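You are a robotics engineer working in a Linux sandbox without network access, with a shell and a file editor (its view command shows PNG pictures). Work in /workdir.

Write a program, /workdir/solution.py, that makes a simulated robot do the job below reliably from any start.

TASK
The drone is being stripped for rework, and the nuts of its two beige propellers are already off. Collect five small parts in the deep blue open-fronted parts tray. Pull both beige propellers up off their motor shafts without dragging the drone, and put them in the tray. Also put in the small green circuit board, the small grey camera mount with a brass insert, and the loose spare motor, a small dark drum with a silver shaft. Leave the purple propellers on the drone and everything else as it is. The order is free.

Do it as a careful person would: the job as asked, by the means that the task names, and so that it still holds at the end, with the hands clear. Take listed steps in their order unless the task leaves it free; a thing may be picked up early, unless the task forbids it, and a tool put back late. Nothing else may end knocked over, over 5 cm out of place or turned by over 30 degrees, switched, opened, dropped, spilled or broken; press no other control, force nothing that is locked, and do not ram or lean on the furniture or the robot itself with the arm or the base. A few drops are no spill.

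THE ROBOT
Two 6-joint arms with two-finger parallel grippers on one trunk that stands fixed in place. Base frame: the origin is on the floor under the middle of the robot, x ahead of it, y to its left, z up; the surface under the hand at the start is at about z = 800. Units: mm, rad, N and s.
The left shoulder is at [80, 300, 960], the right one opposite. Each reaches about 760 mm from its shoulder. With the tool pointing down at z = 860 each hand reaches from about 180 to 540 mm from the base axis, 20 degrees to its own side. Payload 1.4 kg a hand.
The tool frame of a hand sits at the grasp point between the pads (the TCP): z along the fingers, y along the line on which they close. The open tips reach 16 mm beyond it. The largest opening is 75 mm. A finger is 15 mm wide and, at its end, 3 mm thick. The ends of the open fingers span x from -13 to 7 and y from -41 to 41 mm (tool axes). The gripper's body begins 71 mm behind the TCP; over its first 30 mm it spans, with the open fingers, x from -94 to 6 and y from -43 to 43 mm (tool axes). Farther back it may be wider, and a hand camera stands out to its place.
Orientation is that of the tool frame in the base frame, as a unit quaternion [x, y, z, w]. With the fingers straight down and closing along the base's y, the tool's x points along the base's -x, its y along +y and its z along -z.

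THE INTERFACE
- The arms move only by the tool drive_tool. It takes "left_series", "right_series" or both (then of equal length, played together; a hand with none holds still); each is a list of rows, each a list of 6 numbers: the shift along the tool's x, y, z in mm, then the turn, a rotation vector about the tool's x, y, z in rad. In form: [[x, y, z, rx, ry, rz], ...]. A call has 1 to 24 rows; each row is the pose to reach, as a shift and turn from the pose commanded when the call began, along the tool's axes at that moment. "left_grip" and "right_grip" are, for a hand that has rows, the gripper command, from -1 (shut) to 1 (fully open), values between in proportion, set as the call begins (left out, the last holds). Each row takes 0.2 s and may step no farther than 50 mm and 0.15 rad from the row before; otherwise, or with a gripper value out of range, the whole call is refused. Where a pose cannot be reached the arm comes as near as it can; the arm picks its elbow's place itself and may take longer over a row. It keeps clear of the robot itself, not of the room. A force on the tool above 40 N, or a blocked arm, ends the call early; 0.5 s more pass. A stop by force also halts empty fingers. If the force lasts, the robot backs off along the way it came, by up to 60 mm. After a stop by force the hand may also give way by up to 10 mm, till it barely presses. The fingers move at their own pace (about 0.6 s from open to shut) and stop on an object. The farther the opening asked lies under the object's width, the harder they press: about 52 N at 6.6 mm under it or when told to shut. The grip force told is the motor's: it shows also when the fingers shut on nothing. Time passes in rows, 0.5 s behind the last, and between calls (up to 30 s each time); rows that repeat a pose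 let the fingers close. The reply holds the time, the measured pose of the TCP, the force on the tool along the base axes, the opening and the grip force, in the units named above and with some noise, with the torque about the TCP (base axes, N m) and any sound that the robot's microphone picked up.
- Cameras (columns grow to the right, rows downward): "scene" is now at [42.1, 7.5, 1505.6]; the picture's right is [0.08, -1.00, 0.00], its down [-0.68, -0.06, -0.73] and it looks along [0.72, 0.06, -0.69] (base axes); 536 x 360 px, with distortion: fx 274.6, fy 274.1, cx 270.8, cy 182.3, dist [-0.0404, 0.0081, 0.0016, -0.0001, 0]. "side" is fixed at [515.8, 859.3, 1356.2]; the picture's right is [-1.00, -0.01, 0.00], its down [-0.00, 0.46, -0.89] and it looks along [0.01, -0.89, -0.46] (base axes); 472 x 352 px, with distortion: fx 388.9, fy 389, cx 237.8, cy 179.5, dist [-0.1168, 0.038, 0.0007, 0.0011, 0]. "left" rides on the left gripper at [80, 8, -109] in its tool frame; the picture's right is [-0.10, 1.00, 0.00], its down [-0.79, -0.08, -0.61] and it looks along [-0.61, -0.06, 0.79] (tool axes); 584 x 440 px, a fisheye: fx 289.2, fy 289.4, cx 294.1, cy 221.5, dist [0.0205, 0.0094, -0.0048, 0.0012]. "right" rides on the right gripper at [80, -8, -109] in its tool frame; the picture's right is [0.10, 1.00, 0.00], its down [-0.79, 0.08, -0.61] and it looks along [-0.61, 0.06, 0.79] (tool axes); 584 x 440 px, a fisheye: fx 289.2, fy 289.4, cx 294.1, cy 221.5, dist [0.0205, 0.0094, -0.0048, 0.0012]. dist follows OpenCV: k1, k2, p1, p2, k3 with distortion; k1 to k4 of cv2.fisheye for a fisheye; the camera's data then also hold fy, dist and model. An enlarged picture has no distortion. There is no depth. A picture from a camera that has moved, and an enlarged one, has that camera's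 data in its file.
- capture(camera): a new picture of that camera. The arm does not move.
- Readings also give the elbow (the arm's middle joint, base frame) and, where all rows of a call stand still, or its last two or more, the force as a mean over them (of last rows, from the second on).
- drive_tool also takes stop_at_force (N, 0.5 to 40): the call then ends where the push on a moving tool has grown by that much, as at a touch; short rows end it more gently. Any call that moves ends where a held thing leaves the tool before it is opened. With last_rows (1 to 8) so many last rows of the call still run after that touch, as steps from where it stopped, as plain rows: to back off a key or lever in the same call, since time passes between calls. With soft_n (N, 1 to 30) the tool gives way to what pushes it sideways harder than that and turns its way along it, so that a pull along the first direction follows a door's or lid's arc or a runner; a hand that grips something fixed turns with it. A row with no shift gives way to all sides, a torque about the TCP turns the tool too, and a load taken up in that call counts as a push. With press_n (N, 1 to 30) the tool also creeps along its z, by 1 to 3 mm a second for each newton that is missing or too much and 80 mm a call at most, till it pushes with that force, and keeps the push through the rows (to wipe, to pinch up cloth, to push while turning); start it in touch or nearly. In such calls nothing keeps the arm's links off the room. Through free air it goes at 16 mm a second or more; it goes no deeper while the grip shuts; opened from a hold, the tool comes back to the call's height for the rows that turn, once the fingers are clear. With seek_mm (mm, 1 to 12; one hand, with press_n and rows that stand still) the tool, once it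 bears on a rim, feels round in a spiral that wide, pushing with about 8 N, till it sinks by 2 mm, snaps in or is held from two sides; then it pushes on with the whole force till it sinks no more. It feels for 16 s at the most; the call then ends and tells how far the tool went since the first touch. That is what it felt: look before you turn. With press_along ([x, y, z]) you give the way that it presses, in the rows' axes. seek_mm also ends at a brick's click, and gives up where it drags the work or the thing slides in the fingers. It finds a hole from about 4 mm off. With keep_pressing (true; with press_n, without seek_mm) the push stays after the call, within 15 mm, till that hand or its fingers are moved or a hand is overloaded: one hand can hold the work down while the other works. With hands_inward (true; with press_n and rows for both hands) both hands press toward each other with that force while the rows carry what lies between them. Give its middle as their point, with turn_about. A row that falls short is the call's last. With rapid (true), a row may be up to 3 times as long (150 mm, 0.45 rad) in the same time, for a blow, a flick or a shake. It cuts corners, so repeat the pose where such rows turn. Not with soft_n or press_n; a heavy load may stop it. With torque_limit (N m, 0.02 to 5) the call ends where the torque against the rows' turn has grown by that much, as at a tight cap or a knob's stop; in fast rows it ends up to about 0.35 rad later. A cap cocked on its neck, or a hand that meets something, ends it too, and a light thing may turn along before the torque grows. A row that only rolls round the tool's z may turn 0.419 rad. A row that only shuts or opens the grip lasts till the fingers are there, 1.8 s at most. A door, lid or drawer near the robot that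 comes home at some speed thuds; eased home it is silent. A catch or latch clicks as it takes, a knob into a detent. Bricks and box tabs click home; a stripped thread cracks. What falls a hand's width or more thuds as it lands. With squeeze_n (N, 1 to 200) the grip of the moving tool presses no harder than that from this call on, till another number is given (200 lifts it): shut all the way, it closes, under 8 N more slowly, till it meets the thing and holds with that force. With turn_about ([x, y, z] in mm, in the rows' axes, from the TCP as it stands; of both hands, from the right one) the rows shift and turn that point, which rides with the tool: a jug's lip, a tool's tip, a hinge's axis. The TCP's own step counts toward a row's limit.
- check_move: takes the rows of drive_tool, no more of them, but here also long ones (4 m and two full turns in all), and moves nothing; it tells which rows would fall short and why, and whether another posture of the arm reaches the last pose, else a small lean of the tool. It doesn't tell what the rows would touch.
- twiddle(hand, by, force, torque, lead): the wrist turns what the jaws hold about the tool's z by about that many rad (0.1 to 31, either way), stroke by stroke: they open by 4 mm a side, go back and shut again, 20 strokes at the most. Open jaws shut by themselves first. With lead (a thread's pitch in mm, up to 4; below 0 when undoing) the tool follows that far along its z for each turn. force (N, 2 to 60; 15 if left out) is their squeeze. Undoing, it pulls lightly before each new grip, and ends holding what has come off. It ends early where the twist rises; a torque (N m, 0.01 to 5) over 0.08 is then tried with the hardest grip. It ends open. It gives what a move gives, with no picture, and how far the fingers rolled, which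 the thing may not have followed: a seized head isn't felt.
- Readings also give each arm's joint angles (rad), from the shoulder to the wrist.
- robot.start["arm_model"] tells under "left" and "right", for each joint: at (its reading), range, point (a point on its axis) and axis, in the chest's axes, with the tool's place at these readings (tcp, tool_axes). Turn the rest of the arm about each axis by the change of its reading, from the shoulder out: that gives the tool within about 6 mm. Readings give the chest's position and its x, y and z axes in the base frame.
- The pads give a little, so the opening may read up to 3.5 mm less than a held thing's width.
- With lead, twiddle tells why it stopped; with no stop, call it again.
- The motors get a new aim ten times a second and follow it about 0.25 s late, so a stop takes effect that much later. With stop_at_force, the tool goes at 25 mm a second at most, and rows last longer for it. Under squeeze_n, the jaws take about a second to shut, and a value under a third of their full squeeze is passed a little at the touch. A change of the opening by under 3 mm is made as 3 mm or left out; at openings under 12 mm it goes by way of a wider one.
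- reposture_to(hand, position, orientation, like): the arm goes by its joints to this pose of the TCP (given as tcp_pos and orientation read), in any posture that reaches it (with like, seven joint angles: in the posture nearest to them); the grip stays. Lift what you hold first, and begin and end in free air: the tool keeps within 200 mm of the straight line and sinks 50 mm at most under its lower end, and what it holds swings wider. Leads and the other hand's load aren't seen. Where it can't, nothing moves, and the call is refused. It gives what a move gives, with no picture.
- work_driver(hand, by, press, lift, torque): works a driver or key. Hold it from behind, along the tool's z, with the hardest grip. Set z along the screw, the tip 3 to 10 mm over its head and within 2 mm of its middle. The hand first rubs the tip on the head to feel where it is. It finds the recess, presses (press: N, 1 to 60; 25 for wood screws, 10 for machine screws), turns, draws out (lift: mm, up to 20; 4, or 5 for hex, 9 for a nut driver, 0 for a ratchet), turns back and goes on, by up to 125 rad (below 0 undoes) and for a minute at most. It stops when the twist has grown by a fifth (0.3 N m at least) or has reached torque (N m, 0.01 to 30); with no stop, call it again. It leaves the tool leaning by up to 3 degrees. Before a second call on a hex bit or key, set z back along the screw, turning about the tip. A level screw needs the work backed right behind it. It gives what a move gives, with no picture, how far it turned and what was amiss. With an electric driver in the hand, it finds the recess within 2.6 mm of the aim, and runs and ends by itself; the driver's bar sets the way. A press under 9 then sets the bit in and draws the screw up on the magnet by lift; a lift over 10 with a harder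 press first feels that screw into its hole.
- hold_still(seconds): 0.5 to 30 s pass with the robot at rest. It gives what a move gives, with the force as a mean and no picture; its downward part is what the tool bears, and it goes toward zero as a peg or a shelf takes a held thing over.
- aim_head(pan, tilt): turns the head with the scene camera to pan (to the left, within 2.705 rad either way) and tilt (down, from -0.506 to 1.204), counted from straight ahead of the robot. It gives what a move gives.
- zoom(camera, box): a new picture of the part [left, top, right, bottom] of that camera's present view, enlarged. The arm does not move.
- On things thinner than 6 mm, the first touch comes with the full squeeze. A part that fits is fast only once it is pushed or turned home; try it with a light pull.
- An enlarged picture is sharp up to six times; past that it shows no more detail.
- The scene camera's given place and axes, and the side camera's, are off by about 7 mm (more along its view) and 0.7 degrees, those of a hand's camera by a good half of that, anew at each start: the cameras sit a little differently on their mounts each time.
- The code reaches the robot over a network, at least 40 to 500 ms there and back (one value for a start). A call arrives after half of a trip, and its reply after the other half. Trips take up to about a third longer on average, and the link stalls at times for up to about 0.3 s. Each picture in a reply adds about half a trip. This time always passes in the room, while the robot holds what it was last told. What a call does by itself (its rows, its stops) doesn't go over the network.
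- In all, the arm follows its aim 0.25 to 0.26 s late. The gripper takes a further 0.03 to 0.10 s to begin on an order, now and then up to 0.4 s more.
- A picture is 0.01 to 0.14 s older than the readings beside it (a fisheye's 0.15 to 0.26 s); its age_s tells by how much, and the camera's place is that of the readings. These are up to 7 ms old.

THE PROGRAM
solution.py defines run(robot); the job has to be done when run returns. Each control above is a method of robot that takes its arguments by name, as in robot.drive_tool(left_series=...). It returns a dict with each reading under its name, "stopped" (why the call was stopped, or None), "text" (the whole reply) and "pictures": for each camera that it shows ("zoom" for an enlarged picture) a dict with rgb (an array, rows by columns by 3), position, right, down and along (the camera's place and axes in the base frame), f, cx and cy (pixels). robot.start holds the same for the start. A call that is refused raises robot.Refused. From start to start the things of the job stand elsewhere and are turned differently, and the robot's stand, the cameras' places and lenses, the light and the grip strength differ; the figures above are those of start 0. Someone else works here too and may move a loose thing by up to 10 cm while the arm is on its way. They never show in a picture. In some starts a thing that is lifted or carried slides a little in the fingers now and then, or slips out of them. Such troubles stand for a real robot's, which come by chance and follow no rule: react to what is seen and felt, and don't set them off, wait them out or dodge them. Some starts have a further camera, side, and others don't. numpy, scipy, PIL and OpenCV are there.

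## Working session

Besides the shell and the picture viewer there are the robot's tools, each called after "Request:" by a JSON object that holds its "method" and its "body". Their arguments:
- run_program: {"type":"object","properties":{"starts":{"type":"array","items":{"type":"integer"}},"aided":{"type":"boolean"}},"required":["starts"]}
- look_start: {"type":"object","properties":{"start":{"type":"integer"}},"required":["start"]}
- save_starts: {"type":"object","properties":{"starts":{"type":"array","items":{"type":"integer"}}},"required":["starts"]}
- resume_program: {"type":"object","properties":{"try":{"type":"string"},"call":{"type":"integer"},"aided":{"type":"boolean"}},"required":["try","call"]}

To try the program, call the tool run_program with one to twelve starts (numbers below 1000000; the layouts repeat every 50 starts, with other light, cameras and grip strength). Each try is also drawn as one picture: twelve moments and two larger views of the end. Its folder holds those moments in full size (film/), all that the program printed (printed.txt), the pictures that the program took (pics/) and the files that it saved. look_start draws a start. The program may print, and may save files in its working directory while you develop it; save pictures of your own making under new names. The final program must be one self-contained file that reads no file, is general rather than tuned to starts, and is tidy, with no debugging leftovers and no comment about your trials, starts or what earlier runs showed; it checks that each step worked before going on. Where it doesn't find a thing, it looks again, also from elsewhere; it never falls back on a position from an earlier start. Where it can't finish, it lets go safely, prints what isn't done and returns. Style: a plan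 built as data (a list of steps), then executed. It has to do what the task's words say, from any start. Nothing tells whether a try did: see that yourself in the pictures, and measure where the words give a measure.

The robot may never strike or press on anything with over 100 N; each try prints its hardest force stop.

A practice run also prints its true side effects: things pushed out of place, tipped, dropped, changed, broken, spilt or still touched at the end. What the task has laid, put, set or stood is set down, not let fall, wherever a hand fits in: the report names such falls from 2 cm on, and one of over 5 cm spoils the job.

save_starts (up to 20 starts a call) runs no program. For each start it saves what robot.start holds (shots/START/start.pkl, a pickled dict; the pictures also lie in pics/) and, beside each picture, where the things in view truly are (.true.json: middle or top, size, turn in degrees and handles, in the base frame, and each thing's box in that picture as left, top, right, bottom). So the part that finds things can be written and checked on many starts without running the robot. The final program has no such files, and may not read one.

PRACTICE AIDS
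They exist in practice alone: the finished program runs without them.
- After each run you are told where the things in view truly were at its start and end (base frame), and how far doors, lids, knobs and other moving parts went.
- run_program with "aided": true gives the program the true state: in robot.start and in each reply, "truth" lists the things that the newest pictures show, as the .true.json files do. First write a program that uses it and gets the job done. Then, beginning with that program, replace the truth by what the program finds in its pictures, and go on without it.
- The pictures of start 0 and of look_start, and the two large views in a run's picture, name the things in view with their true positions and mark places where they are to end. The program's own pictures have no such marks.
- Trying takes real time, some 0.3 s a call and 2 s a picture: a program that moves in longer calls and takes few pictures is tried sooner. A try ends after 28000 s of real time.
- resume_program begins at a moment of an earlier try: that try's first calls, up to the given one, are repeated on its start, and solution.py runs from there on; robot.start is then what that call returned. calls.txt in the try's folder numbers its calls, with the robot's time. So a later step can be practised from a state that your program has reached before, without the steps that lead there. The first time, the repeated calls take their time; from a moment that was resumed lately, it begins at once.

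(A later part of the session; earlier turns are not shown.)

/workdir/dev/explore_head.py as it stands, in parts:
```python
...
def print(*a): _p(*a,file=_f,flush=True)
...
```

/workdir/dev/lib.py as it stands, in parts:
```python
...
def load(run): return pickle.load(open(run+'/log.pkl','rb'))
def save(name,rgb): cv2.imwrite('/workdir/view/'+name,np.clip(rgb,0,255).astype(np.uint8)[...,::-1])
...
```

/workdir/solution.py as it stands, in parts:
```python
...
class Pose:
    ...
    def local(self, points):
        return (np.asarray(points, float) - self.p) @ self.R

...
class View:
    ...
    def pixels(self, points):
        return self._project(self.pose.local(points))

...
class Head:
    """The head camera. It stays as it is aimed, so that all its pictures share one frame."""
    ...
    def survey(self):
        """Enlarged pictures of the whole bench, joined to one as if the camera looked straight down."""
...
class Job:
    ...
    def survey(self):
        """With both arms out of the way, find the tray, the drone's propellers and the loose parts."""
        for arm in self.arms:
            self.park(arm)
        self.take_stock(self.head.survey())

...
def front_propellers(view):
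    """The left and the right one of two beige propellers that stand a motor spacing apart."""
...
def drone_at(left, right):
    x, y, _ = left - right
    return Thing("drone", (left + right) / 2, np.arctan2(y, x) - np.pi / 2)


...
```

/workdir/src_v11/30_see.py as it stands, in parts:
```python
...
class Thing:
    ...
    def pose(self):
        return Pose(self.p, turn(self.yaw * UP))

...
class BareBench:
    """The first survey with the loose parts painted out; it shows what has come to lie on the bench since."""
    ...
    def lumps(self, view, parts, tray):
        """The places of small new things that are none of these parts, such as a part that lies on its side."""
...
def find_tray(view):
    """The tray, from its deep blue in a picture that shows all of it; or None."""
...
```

Request:
{"method": "run_program", "body": {"starts": [310,311,312,313,314,315,316,317,318,319]}}

```text
start 310: the program ran to its end; ended at 483 s after 246 calls; force stops 0; side effects: none; picture: runs/046_start310/film.png
truly, at the start (base frame, mm): propeller middle [716.0, 18.0, 842.0], turned -90.0 degrees; parts bin middle [432.0, 260.0, 862.0], turned 6.0 degrees; propeller middle [696.0, -174.0, 842.0], turned -90.0 degrees; spare motor middle [452.0, 57.0, 802.0], turned 157.0 degrees; circuit board middle [498.0, 104.0, 801.0], turned 131.0 degrees; printed camera mount middle [544.0, -74.0, 807.0], turned 84.0 degrees; spare motor's bell middle [452.0, 57.0, 811.0], turned to -0.0 degrees (shut 0.0, open 360.0); circuit board middle [650.0, 340.0, 806.0], turned -82.0 degrees; front left motor middle [698.0, -161.0, 831.0], turned to 0.0 degrees (shut 0.0, open 360.0); battery pack middle [660.0, 500.0, 824.0], turned -90.0 degrees; solder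 reel middle [745.0, 220.0, 843.0], turned to -0.0 degrees (shut 0.0, open 360.0); solder dispenser middle [736.0, 220.0, 829.0], turned -90.0 degrees; black wire of the red pack middle [663.0, 575.0, 817.0]; red wire of the red pack middle [672.0, 575.0, 817.0]; battery checker middle [800.0, 340.0, 817.0], turned -86.0 degrees; front right motor middle [703.0, 20.0, 831.0], turned to 0.0 degrees (shut 0.0, open 360.0)
truly, at the end (base frame, mm): propeller middle [457.0, 226.0, 811.0], turned -13.0 degrees; parts bin middle [434.0, 260.0, 862.0], turned 6.0 degrees; propeller middle [450.0, 265.0, 811.0], turned -27.0 degrees; spare motor middle [446.0, 186.0, 806.0], turned -16.0 degrees; circuit board middle [438.0, 284.0, 805.0], turned -175.0 degrees; printed camera mount middle [440.0, 240.0, 811.0], turned -175.0 degrees
truly, parts that move: spare motor's bell turns from 0 (shut) to 360 (open) degrees: -0 at the start, -0 to 0.2 on the way, 0.2 at the end; front left motor turns from 0 (shut) to 360 (open) degrees: 0 at the start, -8 to 0 on the way, -0.8 at the end; solder reel turns from 0 (shut) to 360 (open) degrees: -0 at the start, -0 to -0 on the way, -0 at the end; front right motor turns from 0 (shut) to 360 (open) degrees: 0 at the start, -5.7 to 0.3 on the way, -5.4 at the end; front battery strap turns from -12 (shut) to 35 (open) degrees: -0 at the start, -0.1 to -0 on the way, -0.1 at the end; rear battery strap turns from -12 (shut) to 35 (open) degrees: 0 at the start, 0 to 0 on the way, 0 at the end; rear right motor turns from 0 (shut) to 360 (open) degrees: 0 at the start, 0 to 0 on the way, 0 at the end; brass insert slides from 0 (shut) to 5 (open) mm: 0 at the start, 0 to 0 on the way, 0 at the end
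All five parts are in the tray.

start 311: the program ran to its end; ended at 378 s after 238 calls; force stops 0; side effects: none; picture: runs/046_start311/film.png
truly, at the start (base frame, mm): propeller middle [766.0, 18.0, 842.0], turned -90.0 degrees; parts bin middle [481.0, 271.0, 862.0], turned 109.0 degrees; propeller middle [746.0, -174.0, 842.0], turned -90.0 degrees; spare motor middle [594.0, 107.0, 802.0], turned -39.0 degrees; circuit board middle [404.0, 21.0, 801.0], turned -75.0 degrees; printed camera mount middle [520.0, 114.0, 807.0], turned 114.0 degrees; circuit board middle [700.0, 340.0, 806.0], turned -82.0 degrees; battery pack middle [710.0, 500.0, 824.0], turned -90.0 degrees; front left motor middle [748.0, -161.0, 831.0], turned to 0.0 degrees (shut 0.0, open 360.0); spare motor's bell middle [594.0, 107.0, 811.0], turned to -0.0 degrees (shut 0.0, open 360.0); battery pack middle [790.0, 530.0, 824.0], turned -90.0 degrees
truly, at the end (base frame, mm): propeller middle [462.0, 257.0, 817.0], turned -77.0 degrees; parts bin middle [481.0, 271.0, 862.0], turned 109.0 degrees; propeller middle [453.0, 264.0, 809.0], turned 27.0 degrees; spare motor middle [559.0, 295.0, 806.0], turned -5.0 degrees; circuit board middle [420.0, 250.0, 805.0], turned -71.0 degrees; printed camera mount middle [494.0, 275.0, 811.0], turned 109.0 degrees
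truly, parts that move: front left motor turns from 0 (shut) to 360 (open) degrees: 0 at the start, -1.3 to 1.6 on the way, 1.6 at the end; spare motor's bell turns from 0 (shut) to 360 (open) degrees: -0 at the start, -0 to 0.1 on the way, 0.1 at the end; front right motor turns from 0 (shut) to 360 (open) degrees: 0 at the start, -10.8 to 0 on the way, -10.1 at the end; solder reel turns from 0 (shut) to 360 (open) degrees: -0 at the start, -0 to -0 on the way, -0 at the end; front battery strap turns from -12 (shut) to 35 (open) degrees: -0 at the start, -0.1 to -0 on the way, -0.1 at the end; rear right motor turns from 0 (shut) to 360 (open) degrees: 0 at the start, 0 to 0 on the way, -0 at the end; brass insert slides from 0 (shut) to 5 (open) mm: 0 at the start, 0 to 0 on the way, 0 at the end; rear battery strap turns from -12 (shut) to 35 (open) degrees: 0 at the start, 0 to 0 on the way, 0 at the end
All five parts are in the tray.

start 312: the program ran to its end; ended at 507 s after 260 calls; force stops 0; side effects: none; picture: runs/046_start312/film.png
truly, at the start (base frame, mm): propeller middle [616.0, -32.0, 842.0], turned -90.0 degrees; parts bin middle [368.0, 205.0, 862.0], turned 3.0 degrees; propeller middle [596.0, -224.0, 842.0], turned -90.0 degrees; spare motor middle [350.0, -56.0, 802.0], turned 112.0 degrees; circuit board middle [427.0, 9.0, 801.0], turned -179.0 degrees; printed camera mount middle [380.0, -126.0, 807.0], turned -62.0 degrees; brass insert middle [380.0, -126.0, 817.0], slid to -0.0 (shut 0.0, open 5.0); front left motor middle [598.0, -211.0, 831.0], turned to 0.0 degrees (shut 0.0, open 360.0); circuit board middle [550.0, 290.0, 806.0], turned -82.0 degrees; spare motor's bell middle [350.0, -56.0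, 811.0], turned to -0.0 degrees (shut 0.0, open 360.0); battery pack middle [560.0, 450.0, 824.0], turned -90.0 degrees; racing drone middle [668.0, -122.0, 853.0], turned 117.0 degrees; front battery strap middle [691.0, -123.0, 865.0], turned to -0.0 degrees (shut -12.0, open 35.0); front right motor middle [603.0, -30.0, 831.0], turned to 0.0 degrees (shut 0.0, open 360.0); propeller middle [727.0, -205.0, 842.0], turned -90.0 degrees; rear left motor middle [734.0, -214.0, 831.0], turned to 0.0 degrees (shut 0.0, open 360.0)
truly, at the end (base frame, mm): propeller middle [389.0, 184.0, 815.0], turned -34.0 degrees; parts bin middle [369.0, 205.0, 862.0], turned 4.0 degrees; propeller middle [368.0, 233.0, 808.0], turned 95.0 degrees; spare motor middle [376.0, 139.0, 806.0], turned -169.0 degrees; circuit board middle [367.0, 271.0, 805.0], turned -176.0 degrees; printed camera mount middle [368.0, 182.0, 811.0], turned 93.0 degrees
truly, parts that move: brass insert slides from 0 (shut) to 5 (open) mm: -0 at the start, -0 to -0 on the way, 0 at the end; front left motor turns from 0 (shut) to 360 (open) degrees: 0 at the start, -1.4 to 9.4 on the way, 9.4 at the end; spare motor's bell turns from 0 (shut) to 360 (open) degrees: -0 at the start, -0 to 0.1 on the way, 0.1 at the end; front battery strap turns from -12 (shut) to 35 (open) degrees: -0 at the start, -0.1 to -0 on the way, -0.1 at the end; front right motor turns from 0 (shut) to 360 (open) degrees: 0 at the start, -4.2 to 0.4 on the way, -4.2 at the end; rear left motor turns from 0 (shut) to 360 (open) degrees: 0 at the start, 0 to 0 on the way, 0 at the end; rear battery strap turns from -12 (shut) to 35 (open) degrees: 0 at the start, 0 to 0 on the way, 0 at the end; solder reel turns from 0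 (shut) to 360 (open) degrees: -0 at the start, -0 to -0 on the way, -0 at the end
put the circuit board in the tray: the fingers missed the board
All five parts are in the tray.

start 313: the program ran to its end; ended at 425 s after 244 calls; force stops 0; side effects: none; picture: runs/046_start313/film.png
truly, at the start (base frame, mm): propeller middle [766.0, 18.0, 842.0], turned -90.0 degrees; parts bin middle [525.0, 350.0, 862.0], turned -65.0 degrees; propeller middle [746.0, -174.0, 842.0], turned -90.0 degrees; circuit board middle [528.0, 141.0, 801.0], turned 57.0 degrees; printed camera mount middle [452.0, -25.0, 807.0], turned 82.0 degrees; brass insert middle [452.0, -25.0, 817.0], slid to -0.0 (shut 0.0, open 5.0); spare motor's bell middle [609.0, -28.0, 811.0], turned to -0.0 degrees (shut 0.0, open 360.0); front left motor middle [748.0, -161.0, 831.0], turned to 0.0 degrees (shut 0.0, open 360.0); circuit board middle [700.0, 340.0, 806.0], turned -82.0 degrees
truly, at the end (base frame, mm): propeller middle [522.0, 335.0, 817.0], turned -91.0 degrees; parts bin middle [525.0, 350.0, 862.0], turned -65.0 degrees; propeller middle [533.0, 340.0, 812.0], turned -99.0 degrees; spare motor middle [473.0, 335.0, 806.0], turned -140.0 degrees; circuit board middle [513.0, 373.0, 808.0], turned -143.0 degrees; printed camera mount middle [526.0, 346.0, 811.0], turned -156.0 degrees
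truly, parts that move: brass insert slides from 0 (shut) to 5 (open) mm: -0 at the start, -0 to -0 on the way, 0 at the end; spare motor's bell turns from 0 (shut) to 360 (open) degrees: -0 at the start, -0.6 to -0 on the way, -0.6 at the end; front left motor turns from 0 (shut) to 360 (open) degrees: 0 at the start, -16.8 to 0 on the way, -16.7 at the end; front right motor turns from 0 (shut) to 360 (open) degrees: 0 at the start, -6.3 to 0 on the way, -5.7 at the end; front battery strap turns from -12 (shut) to 35 (open) degrees: -0 at the start, -0.1 to -0 on the way, -0.1 at the end; rear battery strap turns from -12 (shut) to 35 (open) degrees: 0 at the start, 0 to 0 on the way, -0 at the end; rear right motor turns from 0 (shut) to 360 (open) degrees: 0 at the start, 0 to 0 on the way, -0 at the end; solder reel turns from 0 (shut) to 360 (open) degrees: -0 at the start, -0 to -0 on the way, -0 at the end
All five parts are in the tray.

start 314: the program ran to its end; ended at 405 s after 236 calls; force stops 0; side effects: none; picture: runs/046_start314/film.png
truly, at the start (base frame, mm): propeller middle [716.0, 18.0, 842.0], turned -90.0 degrees; parts bin middle [448.0, 329.0, 862.0], turned 13.0 degrees; propeller middle [696.0, -174.0, 842.0], turned -90.0 degrees; spare motor middle [490.0, 68.0, 802.0], turned 23.0 degrees; circuit board middle [492.0, -37.0, 801.0], turned -90.0 degrees; printed camera mount middle [496.0, 135.0, 807.0], turned 12.0 degrees; brass insert middle [496.0, 135.0, 817.0], slid to 0.0 (shut 0.0, open 5.0); spare motor's bell middle [490.0, 68.0, 811.0], turned to -0.0 degrees (shut 0.0, open 360.0); front left motor middle [698.0, -161.0, 831.0], turned to 0.0 degrees (shut 0.0, open 360.0); circuit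 board middle [650.0, 340.0, 806.0], turned -82.0 degrees; racing drone middle [768.0, -72.0, 853.0], turned 117.0 degrees; battery pack middle [660.0, 500.0, 824.0], turned -90.0 degrees; front right motor middle [703.0, 20.0, 831.0], turned to 0.0 degrees (shut 0.0, open 360.0); solder reel middle [745.0, 220.0, 843.0], turned to -0.0 degrees (shut 0.0, open 360.0); solder dispenser middle [736.0, 220.0, 829.0], turned -90.0 degrees
truly, at the end (base frame, mm): propeller middle [455.0, 333.0, 821.0], turned 0.0 degrees; parts bin middle [449.0, 329.0, 862.0], turned 14.0 degrees; propeller middle [451.0, 336.0, 814.0], turned 108.0 degrees; spare motor middle [470.0, 257.0, 806.0], turned -113.0 degrees; circuit board middle [453.0, 328.0, 809.0], turned 14.0 degrees; printed camera mount middle [457.0, 295.0, 811.0], turned 104.0 degrees
truly, parts that move: brass insert slides from 0 (shut) to 5 (open) mm: 0 at the start, 0 to 0 on the way, 0 at the end; spare motor's bell turns from 0 (shut) to 360 (open) degrees: -0 at the start, -0 to -0 on the way, 0 at the end; front left motor turns from 0 (shut) to 360 (open) degrees: 0 at the start, -0.5 to 1.5 on the way, 0.6 at the end; front right motor turns from 0 (shut) to 360 (open) degrees: 0 at the start, -5.5 to 0.7 on the way, -5 at the end; solder reel turns from 0 (shut) to 360 (open) degrees: -0 at the start, -0 to -0 on the way, -0 at the end; front battery strap turns from -12 (shut) to 35 (open) degrees: -0 at the start, -0.1 to -0 on the way, -0.1 at the end; rear battery strap turns from -12 (shut) to 35 (open) degrees: 0 at the start, 0 to 0 on the way, 0 at the end; rear right motor turns from 0 (shut) to 360 (open) degrees: 0 at the start, 0 to 0 on the way, -0 at the end
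All five parts are in the tray.

start 315: the program ran to its end; ended at 391 s after 238 calls; force stops 0; side effects: none; picture: runs/046_start315/film.png
truly, at the start (base frame, mm): propeller middle [766.0, 118.0, 842.0], turned -90.0 degrees; parts bin middle [464.0, 424.0, 862.0], turned -162.0 degrees; propeller middle [746.0, -74.0, 842.0], turned -90.0 degrees; spare motor middle [514.0, 231.0, 802.0], turned -32.0 degrees; circuit board middle [606.0, 145.0, 801.0], turned 166.0 degrees; printed camera mount middle [565.0, -33.0, 807.0], turned -87.0 degrees; spare motor's bell middle [514.0, 231.0, 811.0], turned to -0.0 degrees (shut 0.0, open 360.0); circuit board middle [700.0, 440.0, 806.0], turned -82.0 degrees; front left motor middle [748.0, -61.0, 831.0], turned to 0.0 degrees (shut 0.0, open 360.0)
truly, at the end (base frame, mm): propeller middle [464.0, 424.0, 817.0], turned -167.0 degrees; parts bin middle [464.0, 424.0, 862.0], turned -162.0 degrees; propeller middle [467.0, 426.0, 811.0], turned -74.0 degrees; spare motor middle [443.0, 489.0, 806.0], turned -118.0 degrees; circuit board middle [469.0, 422.0, 805.0], turned 107.0 degrees; printed camera mount middle [459.0, 455.0, 811.0], turned -163.0 degrees
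truly, parts that move: spare motor's bell turns from 0 (shut) to 360 (open) degrees: -0 at the start, -0.3 to 3.1 on the way, 3.1 at the end; front left motor turns from 0 (shut) to 360 (open) degrees: 0 at the start, -14.6 to 0.5 on the way, -13 at the end; front right motor turns from 0 (shut) to 360 (open) degrees: 0 at the start, -4.2 to 0.8 on the way, -4.2 at the end; solder reel turns from 0 (shut) to 360 (open) degrees: -0 at the start, -0 to -0 on the way, -0 at the end; front battery strap turns from -12 (shut) to 35 (open) degrees: -0 at the start, -0.1 to -0 on the way, -0.1 at the end; rear right motor turns from 0 (shut) to 360 (open) degrees: 0 at the start, 0 to 0 on the way, 0 at the end; brass insert slides from 0 (shut) to 5 (open) mm: -0 at the start, -0 to -0 on the way, 0 at the end; rear battery strap turns from -12 (shut) to 35 (open) degrees: 0 at the start, 0 to 0 on the way, -0 at the end
All five parts are in the tray.

start 316: the program ran to its end; ended at 431 s after 266 calls; force stops 0; side effects: none; picture: runs/046_start316/film.png
truly, at the start (base frame, mm): propeller middle [666.0, -82.0, 842.0], turned -90.0 degrees; parts bin middle [400.0, 147.0, 862.0], turned -147.0 degrees; propeller middle [646.0, -274.0, 842.0], turned -90.0 degrees; spare motor middle [454.0, -119.0, 802.0], turned 139.0 degrees; circuit board middle [352.0, -150.0, 801.0], turned 58.0 degrees; printed camera mount middle [467.0, -191.0, 807.0], turned 11.0 degrees; brass insert middle [467.0, -191.0, 817.0], slid to -0.0 (shut 0.0, open 5.0); spare motor's bell middle [454.0, -119.0, 811.0], turned to -0.0 degrees (shut 0.0, open 360.0); front left motor middle [648.0, -261.0, 831.0], turned to 0.0 degrees (shut 0.0, open 360.0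); circuit board middle [600.0, 240.0, 806.0], turned -82.0 degrees; battery pack middle [610.0, 400.0, 824.0], turned -90.0 degrees; front right motor middle [653.0, -80.0, 831.0], turned to 0.0 degrees (shut 0.0, open 360.0); racing drone middle [718.0, -172.0, 853.0], turned 117.0 degrees; black wire of the red pack middle [613.0, 475.0, 817.0]; red wire of the red pack middle [622.0, 475.0, 817.0]; front battery strap middle [741.0, -173.0, 865.0], turned to -0.0 degrees (shut -12.0, open 35.0)
truly, at the end (base frame, mm): propeller middle [386.0, 163.0, 825.0], turned -175.0 degrees; parts bin middle [400.0, 147.0, 862.0], turned -147.0 degrees; propeller middle [416.0, 123.0, 811.0], turned -57.0 degrees; spare motor middle [375.0, 199.0, 806.0], turned 116.0 degrees; circuit board middle [408.0, 134.0, 805.0], turned 33.0 degrees; printed camera mount middle [390.0, 165.0, 811.0], turned 33.0 degrees
truly, parts that move: brass insert slides from 0 (shut) to 5 (open) mm: -0 at the start, -0 to -0 on the way, 0 at the end; spare motor's bell turns from 0 (shut) to 360 (open) degrees: -0 at the start, -0 to 1.3 on the way, 1.3 at the end; front left motor turns from 0 (shut) to 360 (open) degrees: 0 at the start, -4.7 to 4.6 on the way, 1 at the end; front right motor turns from 0 (shut) to 360 (open) degrees: 0 at the start, -7.8 to 0 on the way, -7.8 at the end; front battery strap turns from -12 (shut) to 35 (open) degrees: -0 at the start, -0.1 to -0 on the way, -0.1 at the end; rear left motor turns from 0 (shut) to 360 (open) degrees: 0 at the start, 0 to 0 on the way, 0 at the end; rear battery strap turns from -12 (shut) to 35 (open) degrees: 0 at the start, 0 to 0 on the way, 0 at the end; solder reel turns from 0 (shut) to 360 (open) degrees: -0 at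 the start, -0 to -0 on the way, -0 at the end
put the camera mount in the tray: the mount is not where it was
All five parts are in the tray.

start 317: the program ran to its end; ended at 429 s after 238 calls; force stops 0; side effects: none; picture: runs/046_start317/film.png
truly, at the start (base frame, mm): propeller middle [666.0, 18.0, 842.0], turned -90.0 degrees; parts bin middle [410.0, 262.0, 862.0], turned 15.0 degrees; propeller middle [646.0, -174.0, 842.0], turned -90.0 degrees; spare motor middle [457.0, 51.0, 802.0], turned -70.0 degrees; circuit board middle [350.0, 48.0, 801.0], turned -25.0 degrees; printed camera mount middle [401.0, -113.0, 807.0], turned -54.0 degrees; brass insert middle [401.0, -113.0, 817.0], slid to 0.0 (shut 0.0, open 5.0); spare motor's bell middle [457.0, 51.0, 811.0], turned to -0.0 degrees (shut 0.0, open 360.0); circuit board middle [600.0, 340.0, 806.0], turned -82.0 degrees; front left motor middle [648.0, -161.0, 831.0], turned to 0.0 degrees (shut 0.0, open 360.0); solder reel middle [695.0, 220.0, 843.0], turned to -0.0 degrees (shut 0.0, open 360.0); solder dispenser middle [686.0, 220.0, 829.0], turned -90.0 degrees; front right motor middle [653.0, 20.0, 831.0], turned to 0.0 degrees (shut 0.0, open 360.0); battery pack middle [610.0, 500.0, 824.0], turned -90.0 degrees; battery checker middle [750.0, 340.0, 817.0], turned -86.0 degrees; racing drone middle [718.0, -72.0, 853.0], turned 117.0 degrees
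truly, at the end (base frame, mm): propeller middle [401.0, 294.0, 821.0], turned -175.0 degrees; parts bin middle [410.0, 262.0, 862.0], turned 15.0 degrees; propeller middle [408.0, 288.0, 817.0], turned -72.0 degrees; spare motor middle [428.0, 212.0, 806.0], turned 156.0 degrees; circuit board middle [395.0, 326.0, 805.0], turned -75.0 degrees; printed camera mount middle [420.0, 248.0, 819.0], turned 97.0 degrees
truly, parts that move: brass insert slides from 0 (shut) to 5 (open) mm: 0 at the start, 0 to 0 on the way, 0 at the end; spare motor's bell turns from 0 (shut) to 360 (open) degrees: -0 at the start, -0 to 0.7 on the way, 0.7 at the end; front left motor turns from 0 (shut) to 360 (open) degrees: 0 at the start, -0.6 to 2.9 on the way, 2.6 at the end; solder reel turns from 0 (shut) to 360 (open) degrees: -0 at the start, -0 to -0 on the way, -0 at the end; front right motor turns from 0 (shut) to 360 (open) degrees: 0 at the start, -3.6 to 0.6 on the way, -3.6 at the end; front battery strap turns from -12 (shut) to 35 (open) degrees: -0 at the start, -0.1 to -0 on the way, -0.1 at the end; rear left motor turns from 0 (shut) to 360 (open) degrees: 0 at the start, 0 to 0 on the way, 0 at the end; rear battery strap turns from -12 (shut) to 35 (open) degrees: 0 at the start, 0 to 0 on the way, 0 at the end
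All five parts are in the tray.

start 318: the program ran to its end; ended at 506 s after 268 calls; force stops 0; side effects: none; picture: runs/046_start318/film.png
truly, at the start (base frame, mm): propeller middle [666.0, -82.0, 842.0], turned -90.0 degrees; parts bin middle [388.0, 263.0, 862.0], turned -107.0 degrees; propeller middle [646.0, -274.0, 842.0], turned -90.0 degrees; spare motor middle [434.0, -89.0, 802.0], turned -34.0 degrees; circuit board middle [299.0, -48.0, 801.0], turned 1.0 degrees; printed camera mount middle [486.0, -170.0, 807.0], turned 9.0 degrees; brass insert middle [486.0, -170.0, 817.0], slid to -0.0 (shut 0.0, open 5.0); spare motor's bell middle [434.0, -89.0, 811.0], turned to -0.0 degrees (shut 0.0, open 360.0); battery pack middle [610.0, 400.0, 824.0], turned -90.0 degrees; black wire of the red pack middle [613.0, 475.0, 817.0]; front left motor middle [648.0, -261.0, 831.0], turned to 0.0 degrees (shut 0.0, open 360.0); red wire of the red pack middle [622.0, 475.0, 817.0]; plug of the red pack middle [610.0, 527.0, 809.0], turned 0.0 degrees; circuit board middle [600.0, 240.0, 806.0], turned -82.0 degrees; battery pack middle [615.0, 610.0, 824.0], turned -90.0 degrees; battery pack middle [690.0, 430.0, 824.0], turned -90.0 degrees
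truly, at the end (base frame, mm): propeller middle [393.0, 258.0, 817.0], turned -118.0 degrees; parts bin middle [388.0, 263.0, 862.0], turned -107.0 degrees; propeller middle [397.0, 258.0, 811.0], turned -14.0 degrees; spare motor middle [318.0, 284.0, 806.0], turned 104.0 degrees; circuit board middle [396.0, 265.0, 805.0], turned 73.0 degrees; printed camera mount middle [356.0, 273.0, 811.0], turned -17.0 degrees
truly, parts that move: brass insert slides from 0 (shut) to 5 (open) mm: -0 at the start, -0 to -0 on the way, 0 at the end; spare motor's bell turns from 0 (shut) to 360 (open) degrees: -0 at the start, -0 to 0.3 on the way, 0.3 at the end; front left motor turns from 0 (shut) to 360 (open) degrees: 0 at the start, -2.9 to 12.7 on the way, 12.6 at the end; front right motor turns from 0 (shut) to 360 (open) degrees: 0 at the start, -4.4 to 0 on the way, -4.1 at the end; front battery strap turns from -12 (shut) to 35 (open) degrees: -0 at the start, -0.1 to -0 on the way, -0.1 at the end; rear left motor turns from 0 (shut) to 360 (open) degrees: 0 at the start, 0 to 0 on the way, 0 at the end; rear battery strap turns from -12 (shut) to 35 (open) degrees: 0 at the start, 0 to 0 on the way, 0 at the end; solder reel turns from 0 (shut) to 360 (open) degrees: -0 at the start, -0 to -0 on the way, -0 at the end
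All five parts are in the tray.

start 319: the program ran to its end; ended at 555 s after 331 calls; force stops 1, the hardest at 40 N; side effects: spare motor was dropped, not set down; spare motor was let fall 11 cm into its place; picture: runs/046_start319/film.png
truly, at the start (base frame, mm): propeller middle [666.0, -82.0, 842.0], turned -90.0 degrees; parts bin middle [431.0, 307.0, 862.0], turned 24.0 degrees; propeller middle [646.0, -274.0, 842.0], turned -90.0 degrees; spare motor middle [547.0, -127.0, 802.0], turned 141.0 degrees; circuit board middle [309.0, 61.0, 801.0], turned 31.0 degrees; printed camera mount middle [472.0, -220.0, 807.0], turned 26.0 degrees; brass insert middle [472.0, -220.0, 817.0], slid to -0.0 (shut 0.0, open 5.0); circuit board middle [600.0, 240.0, 806.0], turned -82.0 degrees; spare motor's bell middle [547.0, -127.0, 811.0], turned to -0.0 degrees (shut 0.0, open 360.0); battery pack middle [610.0, 400.0, 824.0], turned -90.0 degrees; front left motor middle [648.0, -261.0, 831.0], turned to 0.0 degrees (shut 0.0, open 360.0); black wire of the red pack middle [613.0, 475.0, 817.0]; red wire of the red pack middle [622.0, 475.0, 817.0]; plug of the red pack middle [610.0, 527.0, 809.0], turned 0.0 degrees; battery pack middle [690.0, 430.0, 824.0], turned -90.0 degrees; front right motor middle [653.0, -80.0, 831.0], turned to 0.0 degrees (shut 0.0, open 360.0)
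truly, at the end (base frame, mm): propeller middle [449.0, 310.0, 815.0], turned 6.0 degrees; parts bin middle [431.0, 307.0, 862.0], turned 24.0 degrees; propeller middle [449.0, 309.0, 808.0], turned 99.0 degrees; circuit board middle [408.0, 369.0, 805.0], turned 24.0 degrees; printed camera mount middle [453.0, 269.0, 811.0], turned 24.0 degrees
truly, parts that move: brass insert slides from 0 (shut) to 5 (open) mm: -0 at the start, -0 to -0 on the way, 0 at the end; spare motor's bell turns from 0 (shut) to 360 (open) degrees: -0 at the start, -5.3 to 6.5 on the way, 6.5 at the end; front left motor turns from 0 (shut) to 360 (open) degrees: 0 at the start, -0.8 to 12.2 on the way, 12.2 at the end; front right motor turns from 0 (shut) to 360 (open) degrees: 0 at the start, -2.6 to 0.3 on the way, -2.6 at the end; front battery strap turns from -12 (shut) to 35 (open) degrees: -0 at the start, -0.1 to -0 on the way, -0 at the end; rear left motor turns from 0 (shut) to 360 (open) degrees: 0 at the start, 0 to 0 on the way, 0 at the end; rear battery strap turns from -12 (shut) to 35 (open) degrees: 0 at the start, 0 to 0 on the way, -0 at the end; rear right motor turns from 0 (shut) to 360 (open) degrees: 0 at the start, 0 to 0 on the way, 0 at the end
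put the spare motor in the tray: stopped in row 3 (left hand): the held thing left the tool; the commanded pose is now the measured one
put the spare motor in the tray: the motor does not show where it was set down
put the spare motor in the tray: stopped in row 13 (left hand): the held thing left the tool; the commanded pose is now the measured one
All five parts are in the tray.
```

```bash
cd /workdir && python3 - <<'EOF'
import numpy as np
R={310:((434,260,6),[(457,226,811),(450,265,811),(446,186,806),(438,284,805),(440,240,811)]),
311:((481,271,109),[(462,257,817),(453,264,809),(559,295,806),(420,250,805),(494,275,811)]),
312:((369,205,4),[(389,184,815),(368,233,808),(376,139,806),(367,271,805),(368,182,811)]),
313:((525,350,-65),[(522,335,817),(533,340,812),(473,335,806),(513,373,808),(526,346,811)]),
314:((449,329,14),[(455,333,821),(451,336,814),(470,257,806),(453,328,809),(457,295,811)]),
315:((464,424,-162),[(464,424,817),(467,426,811),(443,489,806),(469,422,805),(459,455,811)]),
316:((400,147,-147),[(386,163,825),(416,123,811),(375,199,806),(408,134,805),(390,165,811)]),
317:((410,262,15),[(401,294,821),(408,288,817),(428,212,806),(395,326,805),(420,248,819)]),
318:((388,263,-107),[(393,258,817),(397,258,811),(318,284,806),(396,265,805),(356,273,811)])}
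for k,((x,y,a),P) in R.items():
    a=np.radians(a);d=np.array(P)[:,:2]-[x,y]
    print(k,'across',abs(d@[np.cos(a),np.sin(a)]).max().round(),'along',abs(d@[-np.sin(a),np.cos(a)]).max().round(),'top',max(p[2] for p in P))
from PIL import Image
ims=[Image.open(f'runs/046_start{k}/film.png').convert('RGB').crop((20,600,620,1000)).resize((480,320)) for k in range(310,319)]
o=Image.new('RGB',(1440,960))
for i,m in enumerate(ims): o.paste(m,(i%3*480,i//3*320))
o.save('view/ends046.png')
EOF
grep -n "^TRAY_LENGTH\|TRAY_LENGTH, TRAY_WIDTH, " solution.py | head -2; cat runs/046_start319/printed.txt; grep -in "force\|stop" runs/046_start319/calls.txt | head; cmp solution.py dev/final_v11.py && echo same; grep -n "dbg\|# dev\|open(\|truth\|pickle\|start [0-9]" solution.py | head
```

```text
310 across 19.0 along 75.0 top 811
311 across 7.0 along 82.0 top 817
312 across 18.0 along 66.0 top 815
313 across 26.0 along 53.0 top 817
314 across 7.0 along 75.0 top 821
315 across 5.0 along 68.0 top 817
316 across 7.0 along 57.0 top 825
317 across 6.0 along 66.0 top 821
318 across 4.0 along 73.0 top 817
591:TRAY_LENGTH, TRAY_WIDTH, TRAY_HEIGHT, TRAY_FRONT, TRAY_FLOOR = 235.0, 146.0, 125.0, 64.0, 4.0
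put the spare motor in the tray: stopped in row 3 (left hand): the held thing left the tool; the commanded pose is now the measured one
put the spare motor in the tray: the motor does not show where it was set down
put the spare motor in the tray: stopped in row 13 (left hand): the held thing left the tool; the commanded pose is now the measured one
All five parts are in the tray.
same
1373:                 if thing.score > part.least and self.in_the_open(thing.p)]
1377:    def in_the_open(self, point):
1433:        lumps = [self.resting(view, lump) for lump in self.bare.lumps(view, self.loose, self.tray) if self.in_the_open(lump)]
```

View /workdir/view/ends046.png

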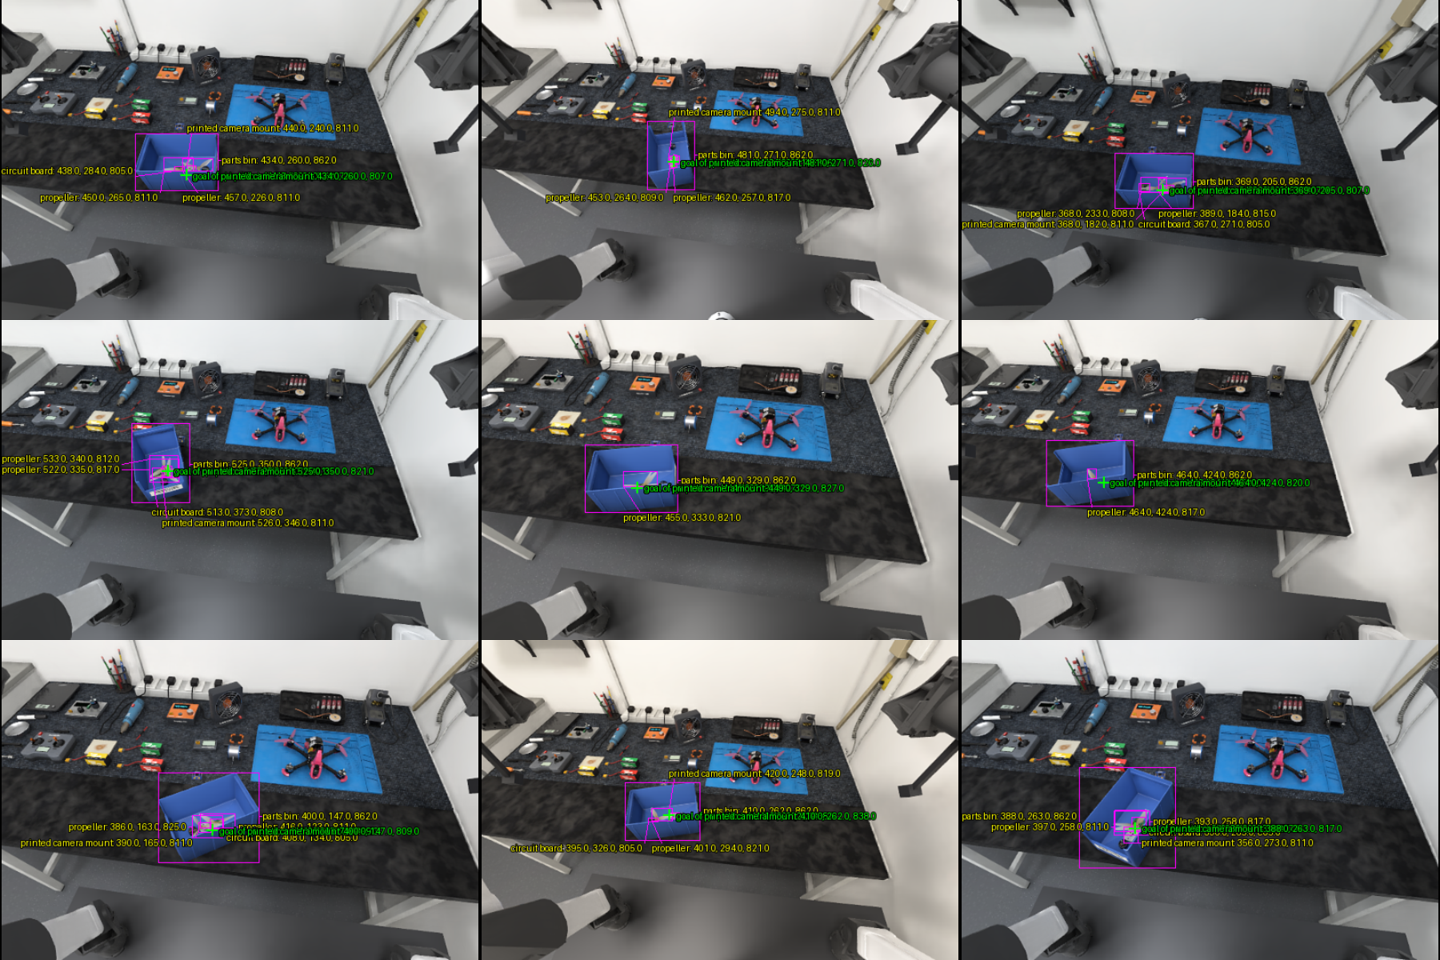

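View /workdir/runs/046_start319/film.png

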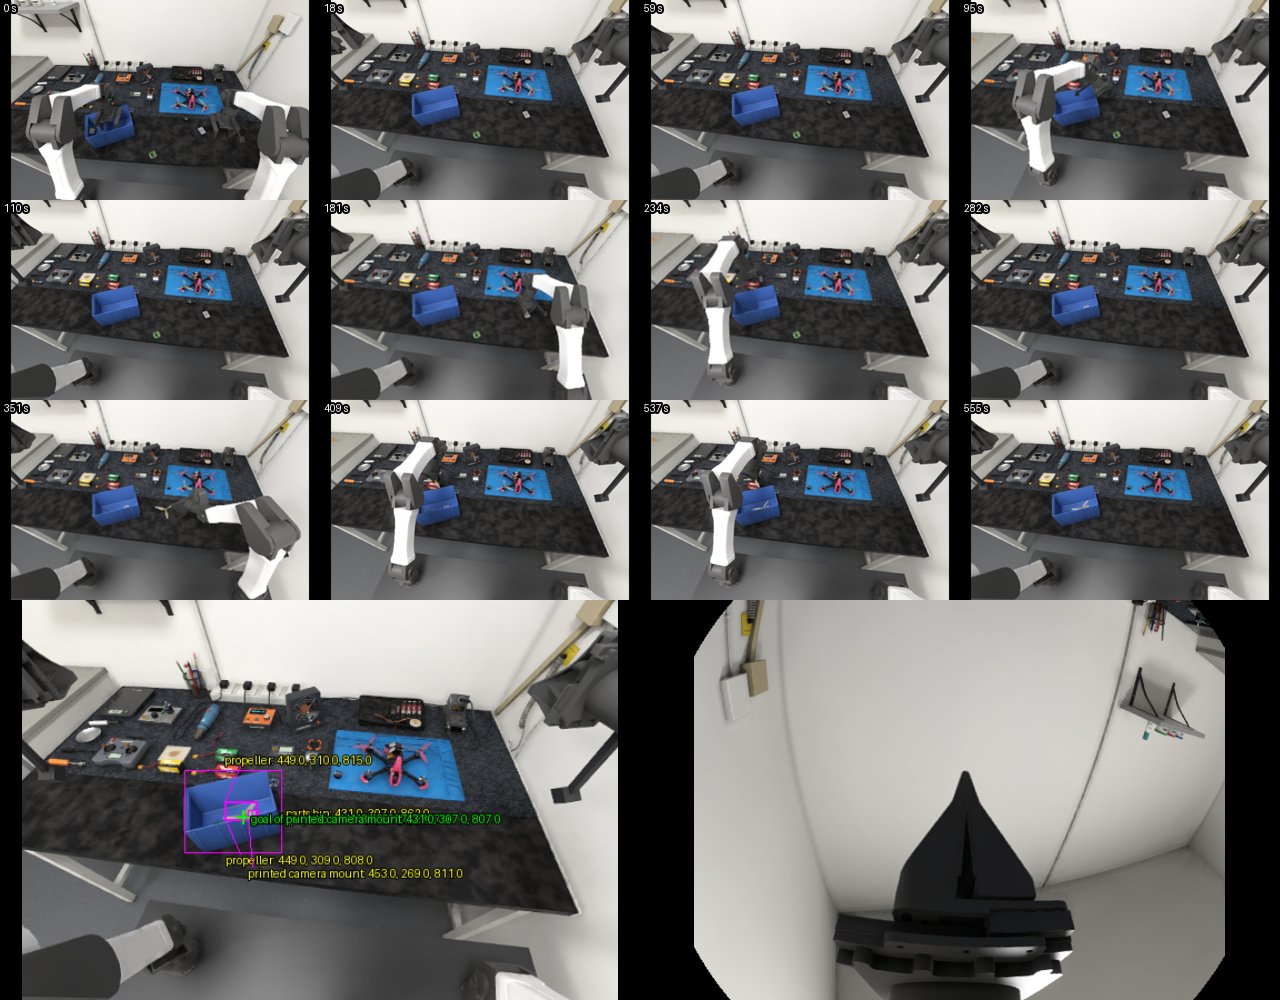

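```bash
cd /workdir && cat > dev/t83.py <<'EOF'
import sys,json,glob
__name__='x'
exec(open('/workdir/solution.py').read())
from PIL import Image
D='/workdir/runs/046_start319/pics/'
fs=sorted(glob.glob(D+'*.png'));kinds={int(f.split('/')[-1][:3]):f.split('_')[-1][:-4] for f in fs}
S=[n for n in kinds if kinds[n]=='scene' and all(kinds.get(n+i)=='zoom' for i in range(1,9))];print(S)
def pic(n):
    f=glob.glob(D+f'{n:03d}_*.png')[0];d=json.load(open(f[:-3]+'json'));d['rgb']=np.array(Image.open(f).convert('RGB'));return d
class Rep:
    def __init__(s,i): s.i=i-1
    def nxt(s,**kw): s.i+=1;p=pic(s.i);return {'pictures':{'scene':p,'zoom':p}}
    capture=zoom=nxt
    def aim_head(s,**k): pass
h=Head(Rep(S[1]),0,0);a=h.survey();h.robot=Rep(S[-1]);b=h.survey()
u,w=b.pixels(np.array([620,0,805.])).astype(int)
out=np.hstack([np.clip(im[max(w-200,0):w+200,max(u-240,0):u+240],0,255).astype(np.uint8) for im in (a.rgb,b.rgb)])
cv2.imwrite('/workdir/view/m319.png',cv2.resize(out[...,::-1],None,fx=1.4,fy=1.4))
tray=find_tray(a);bare=BareBench(a,[],tray);dr=drone_at(*[t.p for t in front_propellers(a)]);print([(l.round(),dr.pose.local(l).round()) for l in bare.lumps(b,[],tray)])
EOF
python3 dev/t83.py; cat src/80_plan.py; grep -n "class BareBench" -A42 src/30_see.py
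```

```text
[10, 19, 47, 84, 109, 138, 186, 242, 277, 328, 356]
[(array([ 799., -160.,  800.]), array([168.,   6., -38.])), (array([ 762., -194.,  800.]), array([133., -29., -38.])), (array([ 773., -253.,  800.]), array([145., -88., -39.])), (array([ 765., -158.,  800.]), array([134.,   7., -38.])), (array([780., -76., 800.]), array([147.,  89., -38.])), (array([699., -73., 800.]), array([ 66.,  90., -38.])), (array([636.,  31., 800.]), array([ -1., 191., -38.])), (array([ 526., -118.,  800.]), array([-106.,   40.,  -38.])), (array([ 451., -208.,  800.]), array([-179.,  -53.,  -38.])), (array([291.,  67., 800.]), array([-346.,  217.,  -38.]))]


# ---------------------------------------------------------------- the plan

PATIENCE = 1500.0
SETBACKS = Trouble, ValueError, cv2.error  # the last two come from fits to a useless picture


@dataclass
class Step:
    name: str
    act: object
    done: object
    vital: bool = False


def make_plan(job):
    def stow(name, kind, count=1):
        return Step(f"put {name} in the tray", lambda: collect(job, kind), lambda: job.stowed(kind) >= count)

    def take_off(side):
        return Step(f"pull the {side} beige propeller off", lambda: pull(job, side),
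                    lambda: getattr(job, side).popped and side not in job.mounted)

    return [
        Step("find the tray and the drone", lambda: get_bearings(job), lambda: job.map is not None, vital=True),
        stow("the spare motor", "motor"),
        stow("the camera mount", "mount"),
        stow("the circuit board", "board"),
        take_off("right"),
        stow("the first propeller", "propeller", 1),
        take_off("left"),
        stow("the second propeller", "propeller", 2),
    ]


def carry_out(job, step, tries=6):
    """Act till the step is done; after any trouble get clear and look again."""
    for _ in range(tries):
        if step.done() or job.left.reply["clock"] > PATIENCE:
            break
        dbg("STEP", step.name, job.left.reply["clock"])  # dev
        checkpoint(job)  # dev
        try:
            step.act()
        except SETBACKS as trouble:
            print(f"{step.name}: {trouble}")
            dbg("TROUBLE", trouble, "" if isinstance(trouble, Trouble) else traceback.format_exc())  # dev
            with contextlib.suppress(*SETBACKS):
                recover(job)
    return step.done()


def finish(job):
    """Lay down whatever is still held, and get both hands clear."""
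    for arm in job.arms:
        with contextlib.suppress(*SETBACKS):
            if arm.side in job.held:
                set_down(job, arm)
        with contextlib.suppress(Trouble):
            job.rise(arm)
            job.park(arm)


def run(robot):
    job = Job(robot)
    job = resumed(job)  # dev
    plan = make_plan(job)
    for _ in range(3):
        for step in plan:
            if not carry_out(job, step) and step.vital:
                break
        with contextlib.suppress(*SETBACKS):
            recover(job)
        if all(step.done() for step in plan):
            break
    finish(job)
    undone = [step.name for step in plan if not step.done()]
    print("Not done: " + "; ".join(undone) if undone else "All five parts are in the tray.")
191:class BareBench:
192-    """The first survey with the loose parts painted out; it shows what has come to lie on the bench since."""
193-
194-    def __init__(self, view, parts, tray):
195-        self.rgb, self.hidden = view.rgb.copy(), tray_outline(view, tray) > 0
196-        for part in parts:
197-            self.rgb[footprint(view, [part], 12)] = np.median(view.rgb[footprint(view, [part], 50) & ~self.hidden], axis=0)
198-
199-    def changes(self, view):
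200-        step = blur(np.log(view.rgb + 10.0) - np.log(self.rgb + 10.0), 1.2)
201-        changed = (abs(step - np.median(step[::8, ::8], axis=(0, 1))).max(-1) > 0.4).astype(np.uint8)
202-        return cv2.morphologyEx(cv2.morphologyEx(changed, cv2.MORPH_CLOSE, disc(3)), cv2.MORPH_OPEN, disc(3)) > 0
203-
204-    def lumps(self, view, parts, tray):
205-        """The places of small new things that are none of these parts, such as a part that lies on its side."""
206-        trays = cv2.dilate((self.hidden | (tray_outline(view, tray) > 0)).astype(np.uint8), disc(7)) > 0
207-        rest = self.changes(view) & ~trays & ~footprint(view, parts, 16)
208-        _, _, stats, middles = cv2.connectedComponentsWithStats(rest.astype(np.uint8))
209-        return [view.on_level(middle, BENCH + 12) - 12 * UP for (*_, width, height, area), middle in zip(stats, middles)
210-                if area * Head.CELL ** 2 > 350 and max(width, height) * Head.CELL < 80]
211-
212-
213-def tray_faces():
214-    """The tray's floor and walls; its x axis points to the low front."""
215-    x, y = TRAY_LENGTH / 2, TRAY_WIDTH / 2
216-    walls = (((x, y), (-x, y), TRAY_HEIGHT), ((x, -y), (-x, -y), TRAY_HEIGHT), ((-x, y), (-x, -y), TRAY_HEIGHT),
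217-             ((x, y), (x, -y), TRAY_FRONT), ((x, y), (x, y - 11), TRAY_HEIGHT), ((x, -y), (x, 11 - y), TRAY_HEIGHT))
218-    return np.array([[(x, y, 0), (-x, y, 0), (-x, -y, 0), (x, -y, 0)]] +
219-                    [[(*a, 0), (*b, 0), (*b, top), (*a, top)] for a, b, top in walls], float)
220-
221-
222-def tray_outline(view, tray):
223-    """1 where the tray shows in a picture without distortion, or with little."""
224-    drawn = np.zeros((2 * view.height, 2 * view.width), np.uint8)
225-    for face in view.pixels(tray.pose.carry(tray_faces())):
226-        cv2.fillConvexPoly(drawn, np.round((np.clip(face, -2e3, 4e3) * 2 + 0.5) * 16).astype(np.int32), 255, shift=4)
227-    return cv2.resize(drawn, (view.width, view.height), interpolation=cv2.INTER_AREA) / np.float32(255)
228-
229-
230-def fit_tray(view, blue, start):
231-    """Move a tray about till its outline best covers the blue; the score is the share of pixels that agree."""
232-    def tray_at(x):
233-        return Thing("tray", np.array([x[0], x[1], BENCH]), x[2] / 100)
```

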